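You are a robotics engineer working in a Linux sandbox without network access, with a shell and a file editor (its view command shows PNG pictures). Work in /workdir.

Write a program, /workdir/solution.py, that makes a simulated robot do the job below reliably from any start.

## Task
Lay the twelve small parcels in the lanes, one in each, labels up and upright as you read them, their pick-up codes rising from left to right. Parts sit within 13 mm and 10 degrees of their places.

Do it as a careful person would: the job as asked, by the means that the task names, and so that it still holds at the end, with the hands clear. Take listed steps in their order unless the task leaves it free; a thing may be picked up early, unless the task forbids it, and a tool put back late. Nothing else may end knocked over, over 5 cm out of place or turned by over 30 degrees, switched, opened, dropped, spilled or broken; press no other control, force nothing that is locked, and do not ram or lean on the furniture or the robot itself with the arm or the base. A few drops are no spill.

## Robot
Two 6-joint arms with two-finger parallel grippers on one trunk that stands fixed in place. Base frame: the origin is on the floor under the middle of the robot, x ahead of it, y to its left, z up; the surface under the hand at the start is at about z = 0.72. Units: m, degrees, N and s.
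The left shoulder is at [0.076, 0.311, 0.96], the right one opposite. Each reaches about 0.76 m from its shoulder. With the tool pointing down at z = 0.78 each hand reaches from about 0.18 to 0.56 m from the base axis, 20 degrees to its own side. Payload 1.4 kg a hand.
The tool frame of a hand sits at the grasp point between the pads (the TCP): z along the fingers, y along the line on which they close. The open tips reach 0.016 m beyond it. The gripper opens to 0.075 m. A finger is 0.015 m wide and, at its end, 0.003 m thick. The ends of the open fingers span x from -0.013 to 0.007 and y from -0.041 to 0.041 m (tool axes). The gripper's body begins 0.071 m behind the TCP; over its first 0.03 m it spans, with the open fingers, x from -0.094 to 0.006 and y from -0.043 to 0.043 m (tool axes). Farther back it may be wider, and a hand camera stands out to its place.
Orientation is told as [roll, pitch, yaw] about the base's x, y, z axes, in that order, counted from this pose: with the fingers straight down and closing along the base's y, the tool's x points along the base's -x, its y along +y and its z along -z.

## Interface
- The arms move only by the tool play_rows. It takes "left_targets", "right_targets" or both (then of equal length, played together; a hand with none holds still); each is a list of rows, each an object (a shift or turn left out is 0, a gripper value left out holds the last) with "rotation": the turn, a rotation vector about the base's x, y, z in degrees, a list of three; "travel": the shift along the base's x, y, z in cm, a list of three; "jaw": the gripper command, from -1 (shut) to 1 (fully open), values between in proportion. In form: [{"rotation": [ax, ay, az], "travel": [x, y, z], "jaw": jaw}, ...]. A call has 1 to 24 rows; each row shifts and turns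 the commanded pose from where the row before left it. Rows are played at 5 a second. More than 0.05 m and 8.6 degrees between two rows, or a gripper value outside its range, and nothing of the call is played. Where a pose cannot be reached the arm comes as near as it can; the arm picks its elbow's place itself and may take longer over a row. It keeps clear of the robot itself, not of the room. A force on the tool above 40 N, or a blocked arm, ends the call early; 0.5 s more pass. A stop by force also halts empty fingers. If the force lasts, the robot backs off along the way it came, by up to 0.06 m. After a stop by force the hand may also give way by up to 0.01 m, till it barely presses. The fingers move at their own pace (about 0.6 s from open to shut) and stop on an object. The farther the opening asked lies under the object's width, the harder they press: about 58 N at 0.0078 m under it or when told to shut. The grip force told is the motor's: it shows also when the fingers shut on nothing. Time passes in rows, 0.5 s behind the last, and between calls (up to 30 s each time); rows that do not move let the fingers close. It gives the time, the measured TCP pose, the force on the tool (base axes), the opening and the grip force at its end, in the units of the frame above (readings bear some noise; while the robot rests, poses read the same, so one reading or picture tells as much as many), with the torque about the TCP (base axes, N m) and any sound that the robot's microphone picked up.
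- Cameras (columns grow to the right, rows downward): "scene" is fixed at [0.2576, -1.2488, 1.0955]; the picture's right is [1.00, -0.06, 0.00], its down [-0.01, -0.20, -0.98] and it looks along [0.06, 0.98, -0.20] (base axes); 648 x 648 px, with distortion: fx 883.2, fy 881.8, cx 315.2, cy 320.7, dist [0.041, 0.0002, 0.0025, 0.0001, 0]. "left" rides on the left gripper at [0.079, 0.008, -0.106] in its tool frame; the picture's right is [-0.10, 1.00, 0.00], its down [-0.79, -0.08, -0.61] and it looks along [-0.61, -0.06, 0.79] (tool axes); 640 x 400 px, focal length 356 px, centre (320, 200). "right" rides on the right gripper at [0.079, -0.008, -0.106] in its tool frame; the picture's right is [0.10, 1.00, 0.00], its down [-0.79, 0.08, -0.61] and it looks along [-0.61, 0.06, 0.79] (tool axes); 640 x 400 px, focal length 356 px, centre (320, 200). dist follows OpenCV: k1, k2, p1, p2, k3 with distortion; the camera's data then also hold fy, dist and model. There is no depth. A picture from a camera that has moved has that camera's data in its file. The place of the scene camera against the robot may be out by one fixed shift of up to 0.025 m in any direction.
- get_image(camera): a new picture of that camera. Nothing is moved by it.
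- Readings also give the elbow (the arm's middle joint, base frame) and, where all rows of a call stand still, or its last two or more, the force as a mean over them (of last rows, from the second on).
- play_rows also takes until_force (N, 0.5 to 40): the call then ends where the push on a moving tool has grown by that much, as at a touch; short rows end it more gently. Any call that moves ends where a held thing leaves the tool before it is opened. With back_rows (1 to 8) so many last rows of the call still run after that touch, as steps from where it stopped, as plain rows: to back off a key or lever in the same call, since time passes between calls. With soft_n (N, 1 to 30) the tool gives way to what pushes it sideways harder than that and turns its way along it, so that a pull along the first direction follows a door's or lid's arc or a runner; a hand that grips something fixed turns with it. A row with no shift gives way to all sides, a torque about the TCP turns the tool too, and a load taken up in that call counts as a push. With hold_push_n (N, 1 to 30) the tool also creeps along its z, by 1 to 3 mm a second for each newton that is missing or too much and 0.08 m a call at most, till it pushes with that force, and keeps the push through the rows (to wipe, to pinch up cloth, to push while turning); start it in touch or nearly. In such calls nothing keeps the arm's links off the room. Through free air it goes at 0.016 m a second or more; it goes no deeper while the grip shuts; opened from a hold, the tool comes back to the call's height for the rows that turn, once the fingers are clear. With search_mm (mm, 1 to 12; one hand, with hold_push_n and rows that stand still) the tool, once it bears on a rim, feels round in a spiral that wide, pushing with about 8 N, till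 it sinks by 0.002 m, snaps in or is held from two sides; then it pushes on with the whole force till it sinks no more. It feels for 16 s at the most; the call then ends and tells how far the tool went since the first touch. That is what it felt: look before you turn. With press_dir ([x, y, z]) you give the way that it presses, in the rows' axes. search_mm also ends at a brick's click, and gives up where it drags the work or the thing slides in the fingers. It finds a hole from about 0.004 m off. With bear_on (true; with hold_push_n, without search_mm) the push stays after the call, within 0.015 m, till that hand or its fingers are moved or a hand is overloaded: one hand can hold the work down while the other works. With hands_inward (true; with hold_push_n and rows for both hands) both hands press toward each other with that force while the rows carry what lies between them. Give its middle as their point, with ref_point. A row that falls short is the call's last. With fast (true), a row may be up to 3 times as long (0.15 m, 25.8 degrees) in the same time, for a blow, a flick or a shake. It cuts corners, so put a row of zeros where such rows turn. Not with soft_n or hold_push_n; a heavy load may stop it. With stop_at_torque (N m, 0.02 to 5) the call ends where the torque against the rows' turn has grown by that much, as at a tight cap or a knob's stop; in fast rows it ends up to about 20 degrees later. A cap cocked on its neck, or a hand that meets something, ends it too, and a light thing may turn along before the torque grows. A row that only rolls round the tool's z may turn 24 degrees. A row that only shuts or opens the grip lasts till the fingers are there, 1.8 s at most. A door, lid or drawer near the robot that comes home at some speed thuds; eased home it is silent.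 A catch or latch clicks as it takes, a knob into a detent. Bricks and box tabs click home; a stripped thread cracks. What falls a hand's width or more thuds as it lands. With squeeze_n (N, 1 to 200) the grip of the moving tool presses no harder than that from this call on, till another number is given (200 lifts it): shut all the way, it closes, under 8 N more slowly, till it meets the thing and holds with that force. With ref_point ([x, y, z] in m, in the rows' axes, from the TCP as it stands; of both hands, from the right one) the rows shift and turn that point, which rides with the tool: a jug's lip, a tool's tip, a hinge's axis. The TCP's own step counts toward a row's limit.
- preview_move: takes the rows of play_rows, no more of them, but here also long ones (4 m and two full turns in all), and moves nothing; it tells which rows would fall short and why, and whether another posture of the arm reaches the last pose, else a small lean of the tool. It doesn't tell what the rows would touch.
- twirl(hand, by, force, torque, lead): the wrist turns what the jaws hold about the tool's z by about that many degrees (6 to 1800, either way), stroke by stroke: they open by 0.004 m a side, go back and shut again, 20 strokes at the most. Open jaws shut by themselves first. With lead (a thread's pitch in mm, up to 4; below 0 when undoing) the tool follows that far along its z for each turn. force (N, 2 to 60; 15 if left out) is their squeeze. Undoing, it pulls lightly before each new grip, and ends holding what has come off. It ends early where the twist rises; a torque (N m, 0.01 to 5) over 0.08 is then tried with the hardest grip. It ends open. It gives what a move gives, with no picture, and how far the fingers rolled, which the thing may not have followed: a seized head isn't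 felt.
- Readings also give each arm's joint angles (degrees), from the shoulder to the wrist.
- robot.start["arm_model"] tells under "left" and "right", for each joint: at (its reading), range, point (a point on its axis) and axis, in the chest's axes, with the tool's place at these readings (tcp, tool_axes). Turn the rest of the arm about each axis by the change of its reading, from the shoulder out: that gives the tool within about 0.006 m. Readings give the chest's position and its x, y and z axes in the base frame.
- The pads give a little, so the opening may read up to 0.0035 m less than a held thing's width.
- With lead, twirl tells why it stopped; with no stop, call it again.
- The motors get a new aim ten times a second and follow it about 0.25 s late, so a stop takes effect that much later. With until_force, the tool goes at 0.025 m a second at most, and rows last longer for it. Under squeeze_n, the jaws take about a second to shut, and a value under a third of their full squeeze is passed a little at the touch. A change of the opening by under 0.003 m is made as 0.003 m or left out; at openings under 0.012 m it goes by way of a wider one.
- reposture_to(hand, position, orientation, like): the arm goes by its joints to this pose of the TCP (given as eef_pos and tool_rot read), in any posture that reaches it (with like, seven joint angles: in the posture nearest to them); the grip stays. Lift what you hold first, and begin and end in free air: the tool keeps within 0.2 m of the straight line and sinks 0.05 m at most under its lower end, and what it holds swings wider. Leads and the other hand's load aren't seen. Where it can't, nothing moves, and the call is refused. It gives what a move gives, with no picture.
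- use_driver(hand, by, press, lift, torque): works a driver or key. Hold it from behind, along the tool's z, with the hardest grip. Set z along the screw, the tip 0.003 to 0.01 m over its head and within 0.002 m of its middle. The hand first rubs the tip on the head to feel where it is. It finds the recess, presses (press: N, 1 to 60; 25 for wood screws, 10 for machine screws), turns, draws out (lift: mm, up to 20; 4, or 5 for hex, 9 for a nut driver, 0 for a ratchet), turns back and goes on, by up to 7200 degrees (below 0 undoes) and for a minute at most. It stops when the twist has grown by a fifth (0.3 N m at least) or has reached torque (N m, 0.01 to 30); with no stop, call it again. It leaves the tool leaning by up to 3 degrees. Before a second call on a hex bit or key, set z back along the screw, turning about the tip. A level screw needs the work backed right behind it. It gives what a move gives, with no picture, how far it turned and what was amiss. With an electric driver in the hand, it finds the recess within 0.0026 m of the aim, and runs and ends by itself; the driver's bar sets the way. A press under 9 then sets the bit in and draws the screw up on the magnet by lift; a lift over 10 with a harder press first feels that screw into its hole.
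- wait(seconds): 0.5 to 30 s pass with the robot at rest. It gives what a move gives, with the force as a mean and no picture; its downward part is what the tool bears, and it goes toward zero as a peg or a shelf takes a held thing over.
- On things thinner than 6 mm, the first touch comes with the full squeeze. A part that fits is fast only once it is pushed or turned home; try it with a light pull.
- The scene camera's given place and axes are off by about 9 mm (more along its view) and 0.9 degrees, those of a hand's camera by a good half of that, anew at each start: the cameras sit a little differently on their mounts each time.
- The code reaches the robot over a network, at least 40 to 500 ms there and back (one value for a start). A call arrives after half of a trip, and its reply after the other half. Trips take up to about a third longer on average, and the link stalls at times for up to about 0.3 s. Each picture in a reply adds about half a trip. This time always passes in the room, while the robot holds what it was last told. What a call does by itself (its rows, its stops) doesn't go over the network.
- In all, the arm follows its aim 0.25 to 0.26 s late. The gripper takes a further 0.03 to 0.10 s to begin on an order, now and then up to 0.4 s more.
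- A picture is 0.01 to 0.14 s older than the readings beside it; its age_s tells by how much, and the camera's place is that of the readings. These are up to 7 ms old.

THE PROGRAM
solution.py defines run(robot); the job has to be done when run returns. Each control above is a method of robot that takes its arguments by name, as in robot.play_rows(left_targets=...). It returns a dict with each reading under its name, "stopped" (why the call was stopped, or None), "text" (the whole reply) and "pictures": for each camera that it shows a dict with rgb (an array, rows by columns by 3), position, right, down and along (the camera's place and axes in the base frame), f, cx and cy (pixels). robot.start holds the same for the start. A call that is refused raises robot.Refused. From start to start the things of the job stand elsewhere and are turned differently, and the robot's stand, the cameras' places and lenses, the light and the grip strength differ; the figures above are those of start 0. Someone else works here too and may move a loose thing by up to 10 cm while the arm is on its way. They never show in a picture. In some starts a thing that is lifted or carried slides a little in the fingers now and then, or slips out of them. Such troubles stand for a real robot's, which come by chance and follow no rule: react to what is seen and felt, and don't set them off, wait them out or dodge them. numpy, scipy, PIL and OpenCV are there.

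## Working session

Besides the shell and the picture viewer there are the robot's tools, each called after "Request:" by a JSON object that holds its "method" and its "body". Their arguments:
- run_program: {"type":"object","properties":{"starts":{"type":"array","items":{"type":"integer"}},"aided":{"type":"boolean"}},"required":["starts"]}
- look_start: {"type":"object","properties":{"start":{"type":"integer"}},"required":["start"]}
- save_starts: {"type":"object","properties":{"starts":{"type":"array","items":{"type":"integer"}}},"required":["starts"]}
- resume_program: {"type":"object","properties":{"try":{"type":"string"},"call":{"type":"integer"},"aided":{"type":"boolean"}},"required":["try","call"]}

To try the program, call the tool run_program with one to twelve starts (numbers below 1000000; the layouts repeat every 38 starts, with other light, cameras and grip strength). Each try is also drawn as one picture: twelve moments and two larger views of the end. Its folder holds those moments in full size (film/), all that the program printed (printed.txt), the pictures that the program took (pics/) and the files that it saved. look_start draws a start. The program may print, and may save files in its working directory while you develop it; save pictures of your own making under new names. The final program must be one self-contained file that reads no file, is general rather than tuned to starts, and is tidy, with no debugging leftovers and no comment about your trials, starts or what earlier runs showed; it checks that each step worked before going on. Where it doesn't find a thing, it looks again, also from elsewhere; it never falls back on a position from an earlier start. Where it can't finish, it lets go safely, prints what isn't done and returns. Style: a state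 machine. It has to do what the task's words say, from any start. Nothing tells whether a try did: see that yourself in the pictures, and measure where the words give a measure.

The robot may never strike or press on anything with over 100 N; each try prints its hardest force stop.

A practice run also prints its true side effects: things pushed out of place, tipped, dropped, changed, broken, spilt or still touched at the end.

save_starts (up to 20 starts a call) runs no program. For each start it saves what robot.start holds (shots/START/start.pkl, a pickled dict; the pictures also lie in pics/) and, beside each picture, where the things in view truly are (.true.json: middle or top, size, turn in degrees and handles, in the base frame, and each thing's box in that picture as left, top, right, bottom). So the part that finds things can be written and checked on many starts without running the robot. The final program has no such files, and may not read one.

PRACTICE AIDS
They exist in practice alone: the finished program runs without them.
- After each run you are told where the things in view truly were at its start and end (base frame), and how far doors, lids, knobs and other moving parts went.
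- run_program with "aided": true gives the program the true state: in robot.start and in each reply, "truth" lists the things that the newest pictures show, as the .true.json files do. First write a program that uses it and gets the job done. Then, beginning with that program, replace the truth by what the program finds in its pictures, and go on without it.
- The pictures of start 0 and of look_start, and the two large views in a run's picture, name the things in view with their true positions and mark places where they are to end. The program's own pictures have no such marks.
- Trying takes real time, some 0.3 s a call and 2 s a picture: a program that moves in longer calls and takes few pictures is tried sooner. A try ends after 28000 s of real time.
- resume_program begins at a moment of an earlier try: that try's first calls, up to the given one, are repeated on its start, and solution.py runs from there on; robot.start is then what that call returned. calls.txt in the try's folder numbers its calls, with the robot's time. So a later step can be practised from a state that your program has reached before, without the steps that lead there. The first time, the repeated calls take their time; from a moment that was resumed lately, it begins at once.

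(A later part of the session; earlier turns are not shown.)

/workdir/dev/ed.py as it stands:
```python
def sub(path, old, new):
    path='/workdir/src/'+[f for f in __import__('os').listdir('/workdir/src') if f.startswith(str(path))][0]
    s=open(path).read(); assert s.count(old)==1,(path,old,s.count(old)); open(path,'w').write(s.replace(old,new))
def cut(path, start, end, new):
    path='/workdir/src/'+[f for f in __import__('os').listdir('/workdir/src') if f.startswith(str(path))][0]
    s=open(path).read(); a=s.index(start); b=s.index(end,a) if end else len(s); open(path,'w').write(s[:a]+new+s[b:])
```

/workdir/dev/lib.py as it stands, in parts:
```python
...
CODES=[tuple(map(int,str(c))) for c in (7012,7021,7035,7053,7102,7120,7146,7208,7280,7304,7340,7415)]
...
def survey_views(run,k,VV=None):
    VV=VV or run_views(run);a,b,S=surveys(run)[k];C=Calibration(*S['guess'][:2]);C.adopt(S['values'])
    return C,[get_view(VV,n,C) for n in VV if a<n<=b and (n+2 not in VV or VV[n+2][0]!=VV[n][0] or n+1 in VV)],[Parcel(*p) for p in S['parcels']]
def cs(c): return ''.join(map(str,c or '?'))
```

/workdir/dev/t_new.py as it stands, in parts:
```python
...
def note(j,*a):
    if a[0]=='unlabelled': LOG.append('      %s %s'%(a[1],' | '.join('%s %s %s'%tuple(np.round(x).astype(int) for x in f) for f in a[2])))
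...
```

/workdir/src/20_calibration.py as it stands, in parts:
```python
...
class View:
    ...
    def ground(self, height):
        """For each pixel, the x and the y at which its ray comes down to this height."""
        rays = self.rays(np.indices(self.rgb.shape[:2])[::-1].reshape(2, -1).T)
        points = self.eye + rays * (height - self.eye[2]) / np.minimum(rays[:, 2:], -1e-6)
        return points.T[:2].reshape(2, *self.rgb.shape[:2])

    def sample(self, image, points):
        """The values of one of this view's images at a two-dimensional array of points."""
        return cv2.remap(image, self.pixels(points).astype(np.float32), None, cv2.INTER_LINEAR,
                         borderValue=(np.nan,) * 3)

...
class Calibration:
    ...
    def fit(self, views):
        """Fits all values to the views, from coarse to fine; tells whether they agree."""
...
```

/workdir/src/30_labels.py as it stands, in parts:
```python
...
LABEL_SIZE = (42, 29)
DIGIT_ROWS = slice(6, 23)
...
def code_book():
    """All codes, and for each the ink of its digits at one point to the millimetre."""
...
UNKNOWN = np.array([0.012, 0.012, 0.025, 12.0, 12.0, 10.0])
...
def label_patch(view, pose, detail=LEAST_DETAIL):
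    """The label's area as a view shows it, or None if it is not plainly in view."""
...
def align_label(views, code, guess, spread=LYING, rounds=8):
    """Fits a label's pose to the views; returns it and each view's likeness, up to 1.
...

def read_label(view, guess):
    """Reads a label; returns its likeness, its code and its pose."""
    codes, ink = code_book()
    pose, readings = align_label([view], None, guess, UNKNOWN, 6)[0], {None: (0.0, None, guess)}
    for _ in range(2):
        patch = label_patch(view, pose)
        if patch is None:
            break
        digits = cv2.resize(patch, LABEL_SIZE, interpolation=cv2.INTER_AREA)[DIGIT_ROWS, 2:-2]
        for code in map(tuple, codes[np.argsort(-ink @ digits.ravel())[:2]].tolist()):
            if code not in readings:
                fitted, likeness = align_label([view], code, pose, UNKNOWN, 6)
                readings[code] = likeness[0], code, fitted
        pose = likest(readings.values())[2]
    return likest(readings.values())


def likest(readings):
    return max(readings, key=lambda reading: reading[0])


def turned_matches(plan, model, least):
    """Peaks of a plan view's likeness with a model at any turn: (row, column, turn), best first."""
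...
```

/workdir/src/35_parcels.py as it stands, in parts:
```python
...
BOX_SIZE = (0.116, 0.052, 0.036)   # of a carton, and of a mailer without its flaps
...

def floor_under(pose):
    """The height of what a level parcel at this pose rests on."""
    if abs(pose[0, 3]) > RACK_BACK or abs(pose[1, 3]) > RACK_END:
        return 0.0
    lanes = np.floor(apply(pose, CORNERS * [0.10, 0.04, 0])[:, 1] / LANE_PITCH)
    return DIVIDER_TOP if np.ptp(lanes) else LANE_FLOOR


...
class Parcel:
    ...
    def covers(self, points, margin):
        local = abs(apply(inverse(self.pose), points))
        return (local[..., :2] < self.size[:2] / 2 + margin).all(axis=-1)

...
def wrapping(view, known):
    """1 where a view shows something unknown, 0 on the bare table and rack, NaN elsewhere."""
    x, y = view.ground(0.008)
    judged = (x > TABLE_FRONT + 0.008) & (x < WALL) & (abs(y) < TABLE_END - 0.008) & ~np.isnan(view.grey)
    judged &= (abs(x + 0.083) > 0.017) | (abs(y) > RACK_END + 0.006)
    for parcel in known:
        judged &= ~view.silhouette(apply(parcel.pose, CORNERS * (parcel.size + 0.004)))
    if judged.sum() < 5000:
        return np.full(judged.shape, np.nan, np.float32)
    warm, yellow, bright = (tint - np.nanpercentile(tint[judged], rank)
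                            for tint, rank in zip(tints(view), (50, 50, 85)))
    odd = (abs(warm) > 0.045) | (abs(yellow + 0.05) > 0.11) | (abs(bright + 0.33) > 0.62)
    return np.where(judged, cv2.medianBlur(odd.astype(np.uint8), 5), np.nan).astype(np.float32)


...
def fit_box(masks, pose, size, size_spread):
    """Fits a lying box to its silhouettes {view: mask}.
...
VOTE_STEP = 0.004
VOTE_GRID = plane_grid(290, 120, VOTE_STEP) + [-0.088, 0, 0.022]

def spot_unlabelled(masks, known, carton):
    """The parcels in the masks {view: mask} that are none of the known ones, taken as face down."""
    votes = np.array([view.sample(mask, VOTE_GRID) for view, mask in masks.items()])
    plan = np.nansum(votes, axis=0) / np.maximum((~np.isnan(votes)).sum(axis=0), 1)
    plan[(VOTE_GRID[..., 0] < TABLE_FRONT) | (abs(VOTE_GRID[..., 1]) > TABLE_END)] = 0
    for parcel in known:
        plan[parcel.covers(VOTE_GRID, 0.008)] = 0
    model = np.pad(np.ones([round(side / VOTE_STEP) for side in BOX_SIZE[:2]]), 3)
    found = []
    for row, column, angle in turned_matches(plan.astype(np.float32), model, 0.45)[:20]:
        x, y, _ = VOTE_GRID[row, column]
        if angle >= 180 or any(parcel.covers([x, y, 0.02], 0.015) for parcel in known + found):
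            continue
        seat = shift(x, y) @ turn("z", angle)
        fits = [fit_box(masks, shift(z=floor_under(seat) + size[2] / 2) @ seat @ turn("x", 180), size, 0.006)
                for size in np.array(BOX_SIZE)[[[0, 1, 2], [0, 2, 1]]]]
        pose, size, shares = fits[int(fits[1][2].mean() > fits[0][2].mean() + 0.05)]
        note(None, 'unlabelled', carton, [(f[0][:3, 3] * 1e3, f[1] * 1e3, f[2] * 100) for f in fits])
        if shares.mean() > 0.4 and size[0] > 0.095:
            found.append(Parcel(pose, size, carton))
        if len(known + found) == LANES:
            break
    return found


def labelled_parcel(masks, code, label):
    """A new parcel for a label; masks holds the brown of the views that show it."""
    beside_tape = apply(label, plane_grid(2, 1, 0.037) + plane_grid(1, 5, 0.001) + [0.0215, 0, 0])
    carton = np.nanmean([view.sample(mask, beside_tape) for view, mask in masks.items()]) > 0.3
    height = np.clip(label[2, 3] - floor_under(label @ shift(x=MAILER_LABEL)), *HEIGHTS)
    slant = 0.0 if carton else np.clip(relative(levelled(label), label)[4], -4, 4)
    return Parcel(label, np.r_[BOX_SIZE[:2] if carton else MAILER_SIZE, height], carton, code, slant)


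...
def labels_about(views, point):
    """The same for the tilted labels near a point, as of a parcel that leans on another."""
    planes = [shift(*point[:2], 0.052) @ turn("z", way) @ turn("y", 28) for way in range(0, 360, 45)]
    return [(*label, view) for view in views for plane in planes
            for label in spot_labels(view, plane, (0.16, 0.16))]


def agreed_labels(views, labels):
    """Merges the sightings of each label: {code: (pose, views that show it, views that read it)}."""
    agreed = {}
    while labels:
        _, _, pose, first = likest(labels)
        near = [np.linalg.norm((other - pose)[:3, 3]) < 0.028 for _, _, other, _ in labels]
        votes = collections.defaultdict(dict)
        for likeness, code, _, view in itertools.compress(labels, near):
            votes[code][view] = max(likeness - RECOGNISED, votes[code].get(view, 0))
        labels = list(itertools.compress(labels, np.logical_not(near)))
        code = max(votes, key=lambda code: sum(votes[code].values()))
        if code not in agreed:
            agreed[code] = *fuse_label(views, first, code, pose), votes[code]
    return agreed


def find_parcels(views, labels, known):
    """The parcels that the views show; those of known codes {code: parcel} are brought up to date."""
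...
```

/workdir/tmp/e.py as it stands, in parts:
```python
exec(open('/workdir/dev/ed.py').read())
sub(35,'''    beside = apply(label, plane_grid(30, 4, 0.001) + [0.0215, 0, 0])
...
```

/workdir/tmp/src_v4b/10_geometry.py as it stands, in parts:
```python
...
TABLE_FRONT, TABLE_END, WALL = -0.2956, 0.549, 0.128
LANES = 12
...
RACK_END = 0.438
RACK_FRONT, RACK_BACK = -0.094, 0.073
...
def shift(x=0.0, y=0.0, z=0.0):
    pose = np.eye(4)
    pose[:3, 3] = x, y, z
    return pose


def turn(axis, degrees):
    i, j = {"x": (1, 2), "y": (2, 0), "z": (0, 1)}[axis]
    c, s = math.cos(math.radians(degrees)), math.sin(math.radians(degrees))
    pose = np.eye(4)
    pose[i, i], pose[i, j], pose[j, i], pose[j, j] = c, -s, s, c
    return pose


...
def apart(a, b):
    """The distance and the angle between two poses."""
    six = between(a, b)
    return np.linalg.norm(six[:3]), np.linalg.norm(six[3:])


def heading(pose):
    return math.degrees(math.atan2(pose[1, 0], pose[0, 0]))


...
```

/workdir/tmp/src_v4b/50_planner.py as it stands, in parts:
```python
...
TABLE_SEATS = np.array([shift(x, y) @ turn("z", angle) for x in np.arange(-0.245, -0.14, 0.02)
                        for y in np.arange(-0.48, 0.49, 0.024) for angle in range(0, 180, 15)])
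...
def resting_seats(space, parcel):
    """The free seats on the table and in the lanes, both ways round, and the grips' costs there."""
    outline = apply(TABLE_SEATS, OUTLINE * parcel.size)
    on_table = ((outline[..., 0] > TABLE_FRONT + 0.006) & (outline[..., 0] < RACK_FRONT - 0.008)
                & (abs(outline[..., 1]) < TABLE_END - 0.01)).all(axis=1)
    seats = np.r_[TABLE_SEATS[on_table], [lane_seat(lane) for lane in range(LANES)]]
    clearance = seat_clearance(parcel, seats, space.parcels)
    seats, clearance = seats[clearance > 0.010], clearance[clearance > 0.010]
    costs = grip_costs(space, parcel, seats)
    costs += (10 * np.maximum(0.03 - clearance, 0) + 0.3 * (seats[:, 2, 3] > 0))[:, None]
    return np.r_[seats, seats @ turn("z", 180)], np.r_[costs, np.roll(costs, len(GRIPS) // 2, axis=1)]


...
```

View /workdir/tmp/a.png

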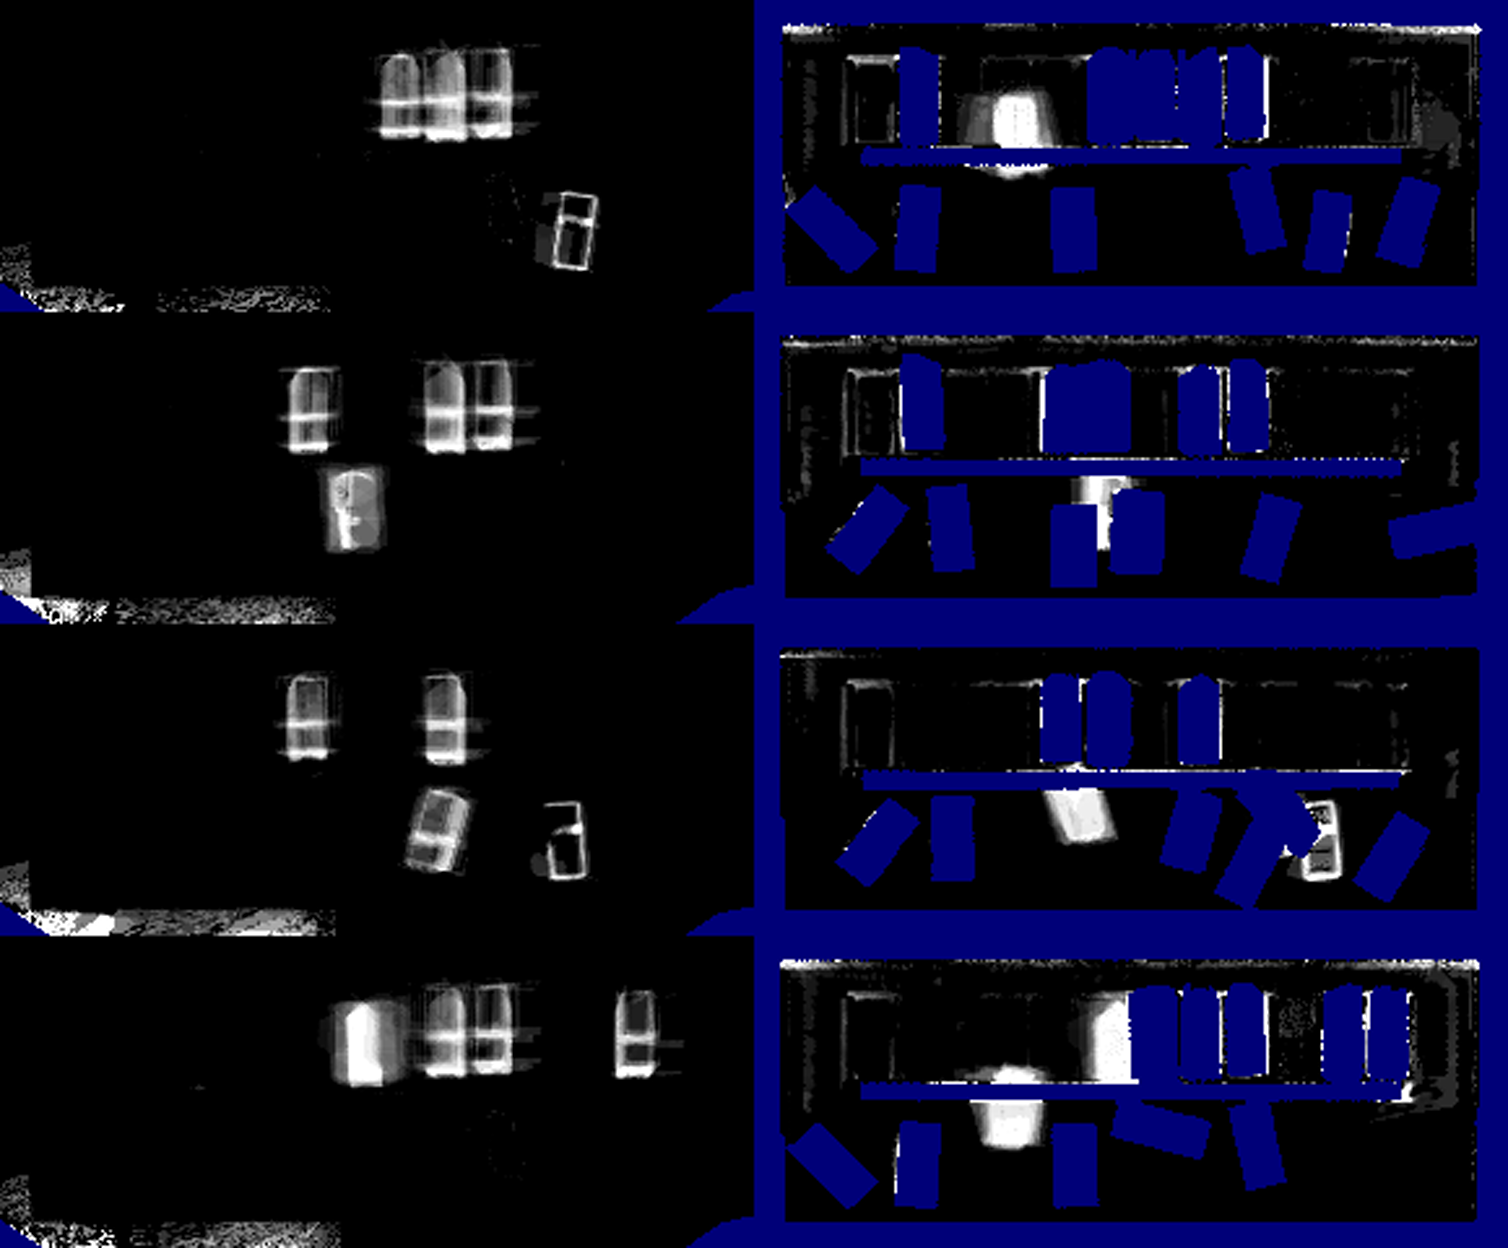

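```bash
cd /workdir; export OMP_NUM_THREADS=1 OPENBLAS_NUM_THREADS=1; python - <<'E'
exec(open('/workdir/dev/ed.py').read())
cut(35,'def spot_unlabelled','def labelled_parcel','''def vote_plan(masks, known):
    """A plan view of where the masks agree on something, bridged where none of them can tell."""
    votes = np.array([view.sample(mask, VOTE_GRID) for view, mask in masks.items()])
    total, count = np.nansum(votes, axis=0), (~np.isnan(votes)).sum(axis=0).astype(np.float32)
    for sums in (total, count):
        sums += 0.2 * cv2.GaussianBlur(sums, (3, 15), 0)
    plan = (total / np.maximum(count, 1e-3)) ** 2
    plan[(VOTE_GRID[..., 0] < TABLE_FRONT) | (abs(VOTE_GRID[..., 1]) > TABLE_END)] = 0
    for parcel in known:
        plan[parcel.covers(VOTE_GRID, 0.004)] = 0
    return plan


def spot_unlabelled(masks, known, carton):
    """The parcels in the masks {view: mask} that are none of the known ones, taken as face down."""
    model = np.pad(np.ones([round(side / VOTE_STEP) for side in BOX_SIZE[:2]]), 3)
    matches, fits, found = turned_matches(vote_plan(masks, known), model, 0.4), [], []
    for row, column, angle in matches[matches[:, 2] < 180][:10]:
        seat = shift(*VOTE_GRID[row, column, :2]) @ turn("z", angle)
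        for size, handicap in ((np.array(BOX_SIZE), 0.0), (np.array(BOX_SIZE)[[0, 2, 1]], 0.05)):
            guess = shift(z=floor_under(seat) + size[2] / 2) @ seat @ turn("x", 180)
            pose, size, shares = fit_box(masks, guess, size, 0.006)
            note(None, 'unlabelled', carton, [(pose[:3, 3] * 1e3, size * 1e3, np.r_[shares * 100, heading(pose)])])
            fits.append((shares.mean() - handicap, Parcel(pose, size, carton)))
    for share, parcel in sorted(fits, key=lambda fit: -fit[0]):
        alone = not any(other.covers(parcel.pose[:3, 3], 0.012) for other in known + found)
        if share > 0.4 and parcel.size[0] > 0.095 and alone:
            found.append(parcel)
    return found[:LANES - len(known)]


''')
E
V=1 python dev/t_new.py 016_start1_6 016_start4_7 016_start7_10 016_start1_7 016_start7_1 016_start10_0 015_start8_0 016_start0_6 016_start3_4
```

```text
016_start1_6 29 old 12 new 12 t8 misreads 2/52 missing ['7415'] odd [('?', 0, [-63, 174, 31], 0)]
      False [-63 174  31] [109  59  39] [67 72  7]
      False [-58 172  36] [116  40  48] [51 44 13]
      False [ 112 -491   18] [116  52  36] [ 0  9 86]
      False [ 138 -485   26] [116  35  52] [80 28 90]
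      False [178 514  18] [115  52  36] [ 4 70  0]
      False [150 515  26] [116  36  52] [12  0  0]
      False [ 177 -521   18] [115  52  36] [ 0 84 -3]
      False [ 150 -517   26] [116  36  52] [21  0 -2]
      False [ 144 -455   18] [117  51  36] [61 52 87]
      False [ 138 -454   26] [116  35  52] [73 56 89]
      False [  98 -428   18] [116  53  36] [12  4 89]
      False [ 139 -430   26] [116  35  52] [60 41 88]
      False [  98 -406   18] [118  53  36] [15  4 89]
      False [ 139 -412   26] [117  35  52] [55 22 88]
      False [146 490  18] [116  51  36] [44  0 91]
      False [138 490  26] [116  35  52] [44  0 91]
      False [-39 204  35] [115  53  30] [46 47 98]
      False [-46 198  44] [115  36  47] [ 20  19 116]
016_start4_7 34 old 11 new 12 t3 misreads 1/57 missing ['7340'] odd [('?', 0, [-154, 36, 26], 0)]
      True [-154   36   26] [116  33  51] [59 79  1]
      True [-154   36   26] [116  32  52] [60 80  1]
      True [-120   37   21] [116  52  42] [24  0 98]
      True [-113   35   25] [116  34  50] [22  0 96]
016_start7_10 34 old 11 new 10 t7 misreads 8/74 missing ['7035', '7146', '7340'] odd [('7415', 4, [-141, -233, 38], 28), ('?', 0, [-126, 81, 17], 0)]
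      False [-126   81   17] [116  50  34] [85 63 17]
      False [-126   81   18] [116  49  36] [84 62 17]
      False [-126   81   17] [116  50  34] [85 63 17]
      False [-126   81   18] [116  49  36] [84 62 17]
      False [-91  59  19] [115  52  38] [  2  45 111]
      False [-99  56  26] [115  36  53] [  2  26 112]
      False [-98  56  19] [115  52  37] [  1  46 107]
      False [-104   54   26] [115  36  52] [  1  26 106]
      False [-120  116   18] [115  52  37] [  0  25 104]
      False [-114   90   26] [116  36  52] [ 1  0 92]
      False [-108   91   18] [116  52  36] [  1   0 104]
      False [-112   89   26] [116  36  52] [  2   0 112]
016_start1_7 34 old 11 new 12 t2 misreads 2/63 missing ['7102', '7415'] odd [('7745', 1, [-1, -30, 19], 5), ('?', 0, [-24, 16, 31], 0)]
      True [-24  16  31] [111  47  39] [66 65  2]
      True [-23  18  33] [113  42  42] [72 58  2]
016_start7_1 34 old 11 new 11 t8 misreads 0/47 missing ['7021', '7102'] odd [('7415', 5, [-50, -159, 63], 1), ('?', 0, [-12, -103, 32], 0)]
      False [  23 -188   38] [116  55  36] [51 20 98]
      False [  23 -188   43] [116  37  47] [41 17 99]
      False [  34 -183   37] [116  56  34] [ 37   0 172]
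      False [  30 -183   46] [116  39  52] [ 29   5 157]
      False [ -27 -112   29] [117  58  34] [70 18 -1]
      False [ -12 -103   32] [117  36  41] [60 42 -1]
      False [-11 -99  36] [116  52  32] [39 51  1]
      False [-10 -92  48] [116  38  56] [38  4  1]
      False [  -7 -103   38] [118  60  37] [38  9  0]
      False [ -4 -92  48] [117  38  56] [37  9  1]
      False [  29 -150   36] [125  52  33] [37 40 88]
      False [  35 -157   44] [114  33  48] [23 21 69]
      False [   4 -119   38] [112  53  36] [ 17  18 113]
      False [  11 -131   46] [115  40  51] [49 20 93]
016_start10_0 30 old 12 new 12 t3 misreads 0/42 missing ['7102', '7208'] odd [('?', 0, [-219, 176, 15], 0), ('?', 0, [-198, -100, 21], 0)]
      True [-219  176   15] [114  52  30] [93 91  1]
      True [-219  176   16] [114  51  32] [92 89  1]
      True [-198 -100   21] [118  49  42] [ 97  81 157]
      True [-198 -101   21] [118  48  43] [ 97  81 157]
015_start8_0 30 old 12 new 12 t4 misreads 2/49 missing ['7102', '7208'] odd [('?', 0, [-200, -114, 21], 0), ('?', 0, [-218, 201, 15], 0)]
      True [-218  201   15] [113  50  31] [90 90 -2]
      True [-218  201   16] [112  49  31] [89 89 -1]
      True [-200 -114   21] [117  48  42] [92 91  3]
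      True [-200 -114   21] [117  47  43] [91 92  3]
      True [-167 -145   21] [115  53  41] [27 38 92]
      True [-163 -147   22] [115  39  45] [25 37 89]
      True [-233  -96   18] [115  50  37] [21  7 89]
      True [-238 -112   26] [116  36  51] [22  1 89]
016_start0_6 34 old 11 new 11 t6 misreads 2/53 missing ['7208'] odd [('7102', 5, [-30, -96, 59], 2)]
      True [  -2 -126   39] [122  50  38] [23 25 22]
      True [   5 -125   49] [119  36  59] [35 12 13]
      False [146 515  18] [116  52  36] [18  0 -8]
      False [145 511  26] [116  36  52] [18  1 -2]
      False [ 99 194  18] [116  53  36] [ 7  2 86]
      False [140 189  26] [116  35  52] [36 13 91]
      False [  22 -123   38] [116  52  36] [5 0 8]
      False [  11 -127   46] [115  36  52] [15 16 15]
      False [114 490  18] [116  52  36] [ 0  0 90]
      False [138 491  26] [116  35  52] [35  0 92]
016_start3_4 34 old 11 new 11 t6 misreads 1/52 missing ['7146'] odd [('7120', 4, [-20, -50, 57], 5)]
      False [ 33 -36  38] [115  51  35] [  8  18 114]
      False [ 39 -31  46] [115  36  52] [ 10  20 121]
      False [ 42 -37  38] [116  52  36] [ 0 28 94]
      False [ 38 -38  46] [116  36  52] [ 0 21 96]
      False [ 51 -10  38] [116  52  36] [ 7  0 90]
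      False [ 46 -14  46] [116  36  52] [16  2 88]
      False [ 53 -54  38] [115  52  36] [  0  25 115]
      False [ 52 -55  46] [115  36  52] [  4  23 120]
      False [ 46 -59  38] [116  52  37] [ 0 25 94]
      False [ 39 -59  46] [116  36  52] [ 0 27 96]
```

```bash
cd /workdir; export OMP_NUM_THREADS=1 OPENBLAS_NUM_THREADS=1; python - <<'E'
exec(open('/workdir/dev/lib.py').read())
import os
for name in sorted(os.listdir('tmp/spots2')):
    name=name[:-4];run,k=name.rsplit('_',1);C,V,P0=survey_views(run,int(k));V=V[:34]
    L=[(l,c,p,V[i]) for l,c,p,i in pickle.load(open(f'/workdir/tmp/spots2/{name}.pkl','rb'))]
    A=agreed_labels(V,L)
    for l,c,p,v in L:
        if c in CODES and c in A and apart(A[c][0],p)[0]<.012: continue
        d=p[:3,3]-v.eye;d/=np.linalg.norm(d)
        b=min(A,key=lambda c2:np.linalg.norm(np.cross(A[c2][0][:3,3]-v.eye,d))+(c2 not in CODES))
        print(name,cs(c),'%.2f'%l,(p[:3,3]*1e3).round(),'tilt %.0f'%np.degrees(np.arccos(p[2,2])),'near',cs(b),'line %.0f dist %.0f'%(1e3*np.linalg.norm(np.cross(A[b][0][:3,3]-v.eye,d)),1e3*apart(A[b][0],p)[0]),'true like %.2f'%align_label([v],b,A[b][0])[1][0])
E
```

```text
015_start8_0 7289 0.91 [-220.  275.   32.] tilt 28 near 7280 line 0 dist 4 true like 0.95
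015_start8_0 7780 0.84 [-222.  273.   42.] tilt 7 near 7280 line 0 dist 7 true like 0.93
016_start0_6 7425 0.80 [ -21. -397.   34.] tilt 5 near 7415 line 1 dist 19 true like 0.00
016_start0_6 2021 0.84 [ -32. -176.   41.] tilt 1 near 7021 line 0 dist 7 true like 0.93
016_start10_4 7175 0.75 [-168.   53.   43.] tilt 12 near 7053 line 4 dist 9 true like 0.93
016_start10_4 1415 0.76 [-231.   20.   25.] tilt 11 near 7415 line 1 dist 17 true like 0.91
016_start10_4 7175 0.75 [-168.   53.   43.] tilt 12 near 7053 line 4 dist 9 true like 0.93
016_start10_4 7039 0.88 [-167.  112.   25.] tilt 3 near 7035 line 0 dist 4 true like 0.91
016_start10_4 7096 0.86 [-167.  112.   25.] tilt 3 near 7035 line 0 dist 3 true like 0.91
016_start10_5 1140 0.77 [ -44. -325.   50.] tilt 3 near 7340 line 0 dist 7 true like 0.00
016_start10_5 7003 0.89 [-169.   46.   46.] tilt 33 near 7053 line 1 dist 2 true like 0.92
016_start10_5 7175 0.75 [-166.   55.   41.] tilt 13 near 7053 line 5 dist 12 true like 0.92
016_start10_5 7063 0.89 [-169.   45.   46.] tilt 34 near 7053 line 1 dist 1 true like 0.92
016_start10_5 2053 0.78 [-168.   46.   45.] tilt 30 near 7053 line 1 dist 3 true like 0.91
016_start10_5 7036 0.90 [-166.  116.   27.] tilt 2 near 7035 line 1 dist 2 true like 0.92
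016_start10_7 7175 0.75 [-168.   53.   43.] tilt 12 near 7053 line 4 dist 10 true like 0.93
016_start10_7 1102 0.83 [-119.  175.   47.] tilt 6 near 7102 line 0 dist 8 true like 0.93
016_start10_7 7175 0.75 [-168.   53.   43.] tilt 12 near 7053 line 4 dist 9 true like 0.93
016_start1_15 3053 0.82 [-32. 180.  52.] tilt 3 near 7053 line 2 dist 3 true like -0.09
016_start1_15 7746 0.90 [-29. -36.  36.] tilt 3 near 7146 line 0 dist 6 true like 0.93
016_start1_6 7140 0.90 [-26. 326.  42.] tilt 2 near 7146 line 1 dist 1 true like 0.00
016_start1_6 2021 0.83 [ -32. -176.   40.] tilt 1 near 7021 line 2 dist 6 true like 0.01
016_start1_7 0021 0.76 [ -34. -174.   44.] tilt 1 near 7021 line 1 dist 3 true like 0.91
016_start1_7 7745 0.75 [-22. -24.  14.] tilt 21 near 7146 line 1 dist 32 true like 0.93
016_start3_4 2021 0.84 [ -31. -176.   39.] tilt 2 near 7021 line 0 dist 9 true like 0.92
016_start4_1 7853 0.89 [-189. -438.   44.] tilt 2 near 7053 line 0 dist 3 true like 0.92
016_start4_1 7205 0.90 [-189.  140.   60.] tilt 18 near 7208 line 1 dist 1 true like 0.94
016_start4_1 7835 0.91 [-231.   83.   27.] tilt 7 near 7035 line 0 dist 2 true like 0.93
016_start4_1 0635 0.80 [-232.   86.   31.] tilt 10 near 7035 line 1 dist 4 true like 0.93
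016_start4_1 7635 0.91 [-232.   81.   25.] tilt 4 near 7035 line 1 dist 4 true like 0.94
016_start4_1 7289 0.90 [-208.  275.   35.] tilt 26 near 7280 line 0 dist 2 true like 0.94
016_start4_1 7265 0.87 [-207.  276.   35.] tilt 3 near 7280 line 0 dist 2 true like 0.95
016_start4_6 2102 0.86 [-41. 106.  42.] tilt 2 near 7102 line 1 dist 1 true like 0.94
016_start4_7 2021 0.85 [ -32. -177.   41.] tilt 2 near 7021 line 0 dist 7 true like 0.94
016_start7_10 1115 0.77 [-164. -240.   70.] tilt 30 near 7415 line 1 dist 5 true like 0.92
016_start7_10 7022 0.84 [ -38. -109.   46.] tilt 1 near 7021 line 3 dist 3 true like 0.93
016_start7_10 1012 0.90 [-195. -198.   35.] tilt 3 near 7012 line 0 dist 3 true like 0.94
016_start7_10 0112 0.81 [-192. -199.   24.] tilt 28 near 7012 line 1 dist 9 true like 0.94
016_start7_10 7410 0.88 [-163. -240.   64.] tilt 36 near 7415 line 1 dist 1 true like 0.93
016_start7_10 7812 0.88 [-194. -195.   25.] tilt 6 near 7012 line 0 dist 8 true like 0.94
016_start7_10 7419 0.89 [-164. -239.   66.] tilt 30 near 7415 line 1 dist 1 true like 0.92
016_start7_10 2012 0.82 [-195. -198.   32.] tilt 4 near 7012 line 1 dist 1 true like 0.92
016_start7_2 7425 0.79 [ -44. -219.   59.] tilt 25 near 7340 line 117 dist 123 true like 0.00
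016_start7_2 7425 0.79 [ -52. -216.   72.] tilt 23 near 7340 line 114 dist 122 true like 0.95
016_start7_2 7410 0.90 [ -59. -220.   81.] tilt 28 near 7340 line 114 dist 118 true like 0.95
016_start7_2 2415 0.84 [ -59. -221.   84.] tilt 25 near 7340 line 110 dist 118 true like 0.95
016_start7_5 2021 0.85 [ -35. -104.   39.] tilt 2 near 7021 line 2 dist 8 true like 0.94
016_start7_5 7001 0.87 [ -38. -104.   43.] tilt 1 near 7021 line 0 dist 3 true like 0.95
016_start7_5 7027 0.79 [ -38. -107.   41.] tilt 4 near 7021 line 3 dist 5 true like 0.38
016_start7_5 7027 0.91 [ -38. -107.   42.] tilt 4 near 7021 line 3 dist 4 true like 0.38
016_start7_5 2021 0.85 [ -35. -104.   39.] tilt 2 near 7021 line 2 dist 8 true like 0.94
016_start7_5 1012 0.90 [-195. -194.   32.] tilt 3 near 7012 line 1 dist 1 true like 0.93
016_start7_6 1115 0.78 [-179. -243.   70.] tilt 33 near 7415 line 1 dist 3 true like 0.93
016_start7_6 2304 0.86 [-27.  36.  40.] tilt 2 near 7304 line 0 dist 1 true like 0.00
016_start7_6 1012 0.91 [-195. -195.   31.] tilt 8 near 7012 line 1 dist 1 true like 0.94
016_start7_6 1012 0.91 [-196. -196.   34.] tilt 14 near 7012 line 1 dist 3 true like 0.94
016_start7_6 7022 0.82 [-196. -194.   31.] tilt 5 near 7012 line 1 dist 1 true like 0.94
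016_start7_6 7042 0.83 [-194. -193.   29.] tilt 5 near 7012 line 1 dist 3 true like 0.94
```

```bash
cd /workdir; export OMP_NUM_THREADS=1 OPENBLAS_NUM_THREADS=1; cat > dev/t_reread.py <<'E'
exec(open('/workdir/dev/lib.py').read())
import os
def mk(rounds,top,r,again):
    def read(view, guess):
        codes, ink = code_book()
        pose, readings = align_label([view], None, guess, UNKNOWN, 6)[0], {None: (0.0, None, guess)}
        for _ in range(rounds):
            patch = label_patch(view, pose)
            if patch is None: break
            digits = cv2.resize(patch, LABEL_SIZE, interpolation=cv2.INTER_AREA)[DIGIT_ROWS, 2:-2]
            for code in map(tuple, codes[np.argsort(-ink @ digits.ravel())[:top]].tolist()):
                if code not in readings or again:
                    fitted, likeness = align_label([view], code, pose, UNKNOWN, r)
                    readings[code] = likest([(likeness[0], code, fitted),readings.get(code,(0,))])
            best=likest(readings.values())
            if best[2] is pose or best[0]<0.6: break
            pose = best[2]
        return likest(readings.values())
    return read
VAR={'2,2':mk(2,2,6,0),'4,2':mk(4,2,6,0),'4,3':mk(4,3,6,0),'3,2 again':mk(3,2,6,1),'4,2 again':mk(4,2,5,1),'4,3 again':mk(4,3,5,1)}
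R=collections.defaultdict(lambda:np.zeros(3))
for name in sys.argv[1:]:
    run,k=name.rsplit('_',1);C,V,P0=survey_views(run,int(k));V=V[:34]
    L=[(l,c,p,V[i]) for l,c,p,i in pickle.load(open(f'/workdir/tmp/spots2/{name}.pkl','rb'))]
    P=find_parcels(V,L,{})
    for n,f in VAR.items():
        read_label=f;t=time.time();M=[l for p in P if p.sightings<2 or abs(p.pose[2,2])<.99 for l in labels_about(V[:28],p.mark)]
        R[n]+=[sum(l[1] in CODES for l in M),sum(l[1] not in CODES for l in M),time.time()-t]
for n in R: print(n,R[n])
E
python dev/t_reread.py 016_start7_2 016_start7_5 016_start10_5 > tmp/o1.txt & python dev/t_reread.py 016_start7_10 016_start4_1 016_start7_6 > tmp/o2.txt; wait; cat tmp/o1.txt tmp/o2.txt
```

```text
2,2 [21.   10.   36.83]
4,2 [22.    9.   35.32]
4,3 [21.   10.   37.95]
3,2 again [27.    4.   35.48]
4,2 again [28.   5.  34.3]
4,3 again [30.    3.   36.12]
2,2 [49.   15.   30.93]
4,2 [54.   10.   29.76]
4,3 [53.   12.   32.56]
3,2 again [58.    6.   31.63]
4,2 again [61.    2.   30.04]
4,3 again [61.    3.   31.84]
```

```bash
cd /workdir; export OMP_NUM_THREADS=1 OPENBLAS_NUM_THREADS=1; python - <<'E'
exec(open('/workdir/dev/ed.py').read())
cut(30,'def read_label','def likest','''def read_label(view, guess):
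    """Reads a label and fits its pose by turns; returns its likeness, its code and its pose."""
    codes, ink = code_book()
    best = 0.0, None, align_label([view], None, guess, UNKNOWN, 6)[0]
    for _ in range(4):
        patch, readings = label_patch(view, best[2]), [best]
        if patch is None:
            break
        digits = cv2.resize(patch, LABEL_SIZE, interpolation=cv2.INTER_AREA)[DIGIT_ROWS, 2:-2]
        for code in map(tuple, codes[np.argsort(-ink @ digits.ravel())[:2]].tolist()):
            pose, likeness = align_label([view], code, best[2], UNKNOWN, 5)
            readings.append((likeness[0], code, pose))
        best = likest(readings)
        if best[0] < max(0.6, readings[0][0] + 0.003):
            break
    return best


''')
sub(35,'''        near = [np.linalg.norm((other - pose)[:3, 3]) < 0.028 for _, _, other, _ in labels]
''','''        near = [same_spot(view, other[:3, 3], pose[:3, 3]) for _, _, other, view in labels]
''')
sub(35,'''def agreed_labels(''','''def same_spot(view, seen, point):
    """Whether what a view has seen lies at a point; it is less sure of its depth."""
    sight = (seen - view.eye) / np.linalg.norm(seen - view.eye)
    return np.linalg.norm(np.cross(point - seen, sight)) < 0.022 and abs((point - seen) @ sight) < 0.045


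def agreed_labels(''')
sub(35,'''(x < WALL) & (abs(y) < TABLE_END - 0.008) & ~np.isnan(view.grey)
''','''(x < WALL - 0.012) & (abs(y) < TABLE_END - 0.008)
''')
sub(35,'''    judged &= (abs(x + 0.083) > 0.017) | (abs(y) > RACK_END + 0.006)
''','''    judged &= ~np.isnan(view.grey) & ((abs(x + 0.083) > 0.017) | (abs(y) > RACK_END + 0.006))
''')
sub(35,'''    plan[(VOTE_GRID[..., 0] < TABLE_FRONT) | (abs(VOTE_GRID[..., 1]) > TABLE_END)] = 0
''','''    plan[~on_table(VOTE_GRID)] = 0
''')
sub(35,'''    judged = (x > TABLE_FRONT + 0.008) & (x < WALL - 0.012) & (abs(y) < TABLE_END - 0.008)
    judged &= ~np.isnan(view.grey) & ((abs(x + 0.083) > 0.017) | (abs(y) > RACK_END + 0.006))
''','''    beside_strip = (abs(points[..., 0] + 0.083) > 0.017) | (abs(points[..., 1]) > RACK_END + 0.006)
    judged = on_table(points, 0.010) & beside_strip & ~np.isnan(view.grey)
''')
sub(35,"    x, y = view.ground(0.008)\n","    points = view.ground(0.008)\n")
sub(35,'''def floor_under(''','''def on_table(points, margin=0.0):
    x, y = points[..., 0], points[..., 1]
    return (x > TABLE_FRONT + margin) & (x < WALL - margin) & (abs(y) < TABLE_END - margin)


def floor_under(''')
sub(35,"if share > 0.4 and parcel.size[0] > 0.095 and alone:","if share > 0.4 and parcel.size[0] > 0.095 and alone and on_table(parcel.mark, 0.012):")
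sub(20,'''        """For each pixel, the x and the y at which its ray comes down to this height."""''','''        """For each pixel, the point at which its ray comes down to this height."""''')
sub(20,"return points.T[:2].reshape(2, *self.rgb.shape[:2])","return points.reshape(self.rgb.shape)")
sub(50,'''    on_table = ((outline[..., 0] > TABLE_FRONT + 0.006) & (outline[..., 0] < RACK_FRONT - 0.008)
                & (abs(outline[..., 1]) < TABLE_END - 0.01)).all(axis=1)
    seats = np.r_[TABLE_SEATS[on_table], ''','''    before_rack = (on_table(outline, 0.007) & (outline[..., 0] < RACK_FRONT - 0.008)).all(axis=1)
    seats = np.r_[TABLE_SEATS[before_rack], ''')
E
rm tmp/spots2/*
python dev/t_new.py 016_start10_{0,4,5,7} 016_start7_{1,2,5,6,10} > tmp/o1.txt 2>&1 &
python dev/t_new.py 016_start1_{6,7,15} 016_start4_{1,6,7} 016_start0_6 016_start3_4 015_start8_0 > tmp/o2.txt 2>&1; wait; cat tmp/o1.txt tmp/o2.txt
```

```text
016_start10_0 30 old 12 new 12 t26 misreads 0/42 missing ['7102', '7208'] odd [('?', 0, [-219, 176, 15], 0), ('?', 0, [-198, -100, 21], 0)]
016_start10_4 29 old 12 new 12 t32 misreads 4/57 missing [] odd [('7053', 3, [-142, 56, 28], 35)]
016_start10_5 29 old 12 new 12 t38 misreads 2/67 missing [] odd [('7053', 4, [-141, 55, 28], 35)]
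016_start10_7 28 old 12 new 12 t31 misreads 2/51 missing [] odd [('7102', 4, [-96, 207, 25], 17), ('7053', 2, [-142, 55, 29], 35)]
016_start7_1 34 old 11 new 11 t51 misreads 0/48 missing ['7021', '7102'] odd [('7415', 5, [-50, -159, 63], 1), ('?', 0, [-13, -103, 33], 0)]
016_start7_2 30 old 12 new 12 t53 misreads 2/53 missing ['7021', '7102'] odd [('7415', 3, [-46, -231, 51], 25), ('?', 0, [-166, 2, 15], 0), ('?', 0, [0, -180, 30], 0)]
016_start7_5 29 old 12 new 10 t37 misreads 2/48 missing ['7340', '7415'] odd [('7021', 1, [-2, -105, 29], 0)]
016_start7_6 34 old 11 new 11 t50 misreads 1/58 missing ['7340'] odd [('7415', 2, [-158, -238, 40], 31)]
016_start7_10 34 old 11 new 10 t60 misreads 1/50 missing ['7035', '7146', '7340'] odd [('7415', 2, [-141, -233, 38], 28), ('?', 0, [-126, 81, 17], 0)]
016_start1_6 29 old 12 new 12 t37 misreads 1/53 missing ['7415'] odd [('?', 0, [-63, 174, 31], 0)]
016_start1_7 34 old 11 new 12 t61 misreads 1/63 missing ['7102', '7415'] odd [('?', 0, [-24, 16, 31], 0), ('?', 0, [-115, 184, 21], 0)]
016_start1_15 29 old 12 new 12 t38 misreads 0/62 missing ['7102'] odd [('?', 0, [-22, 17, 31], 0)]
016_start4_1 29 old 12 new 12 t40 misreads 1/78 missing ['7102'] odd [('7208', 4, [-156, 150, 33], 17), ('?', 0, [-218, 198, 15], 0)]
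016_start4_6 34 old 11 new 12 t49 misreads 1/53 missing ['7208', '7340'] odd [('?', 0, [-165, -121, 22], 0), ('?', 0, [-154, 36, 26], 0)]
016_start4_7 34 old 11 new 12 t42 misreads 1/60 missing ['7340'] odd [('?', 0, [-154, 36, 26], 0)]
016_start0_6 34 old 11 new 11 t41 misreads 2/53 missing ['7208'] odd [('7102', 5, [-30, -96, 59], 2)]
016_start3_4 34 old 11 new 11 t51 misreads 1/53 missing ['7146'] odd [('7120', 4, [-20, -50, 57], 5)]
015_start8_0 30 old 12 new 12 t36 misreads 1/49 missing ['7102', '7208'] odd [('?', 0, [-200, -114, 21], 0), ('?', 0, [-218, 201, 15], 0)]
```

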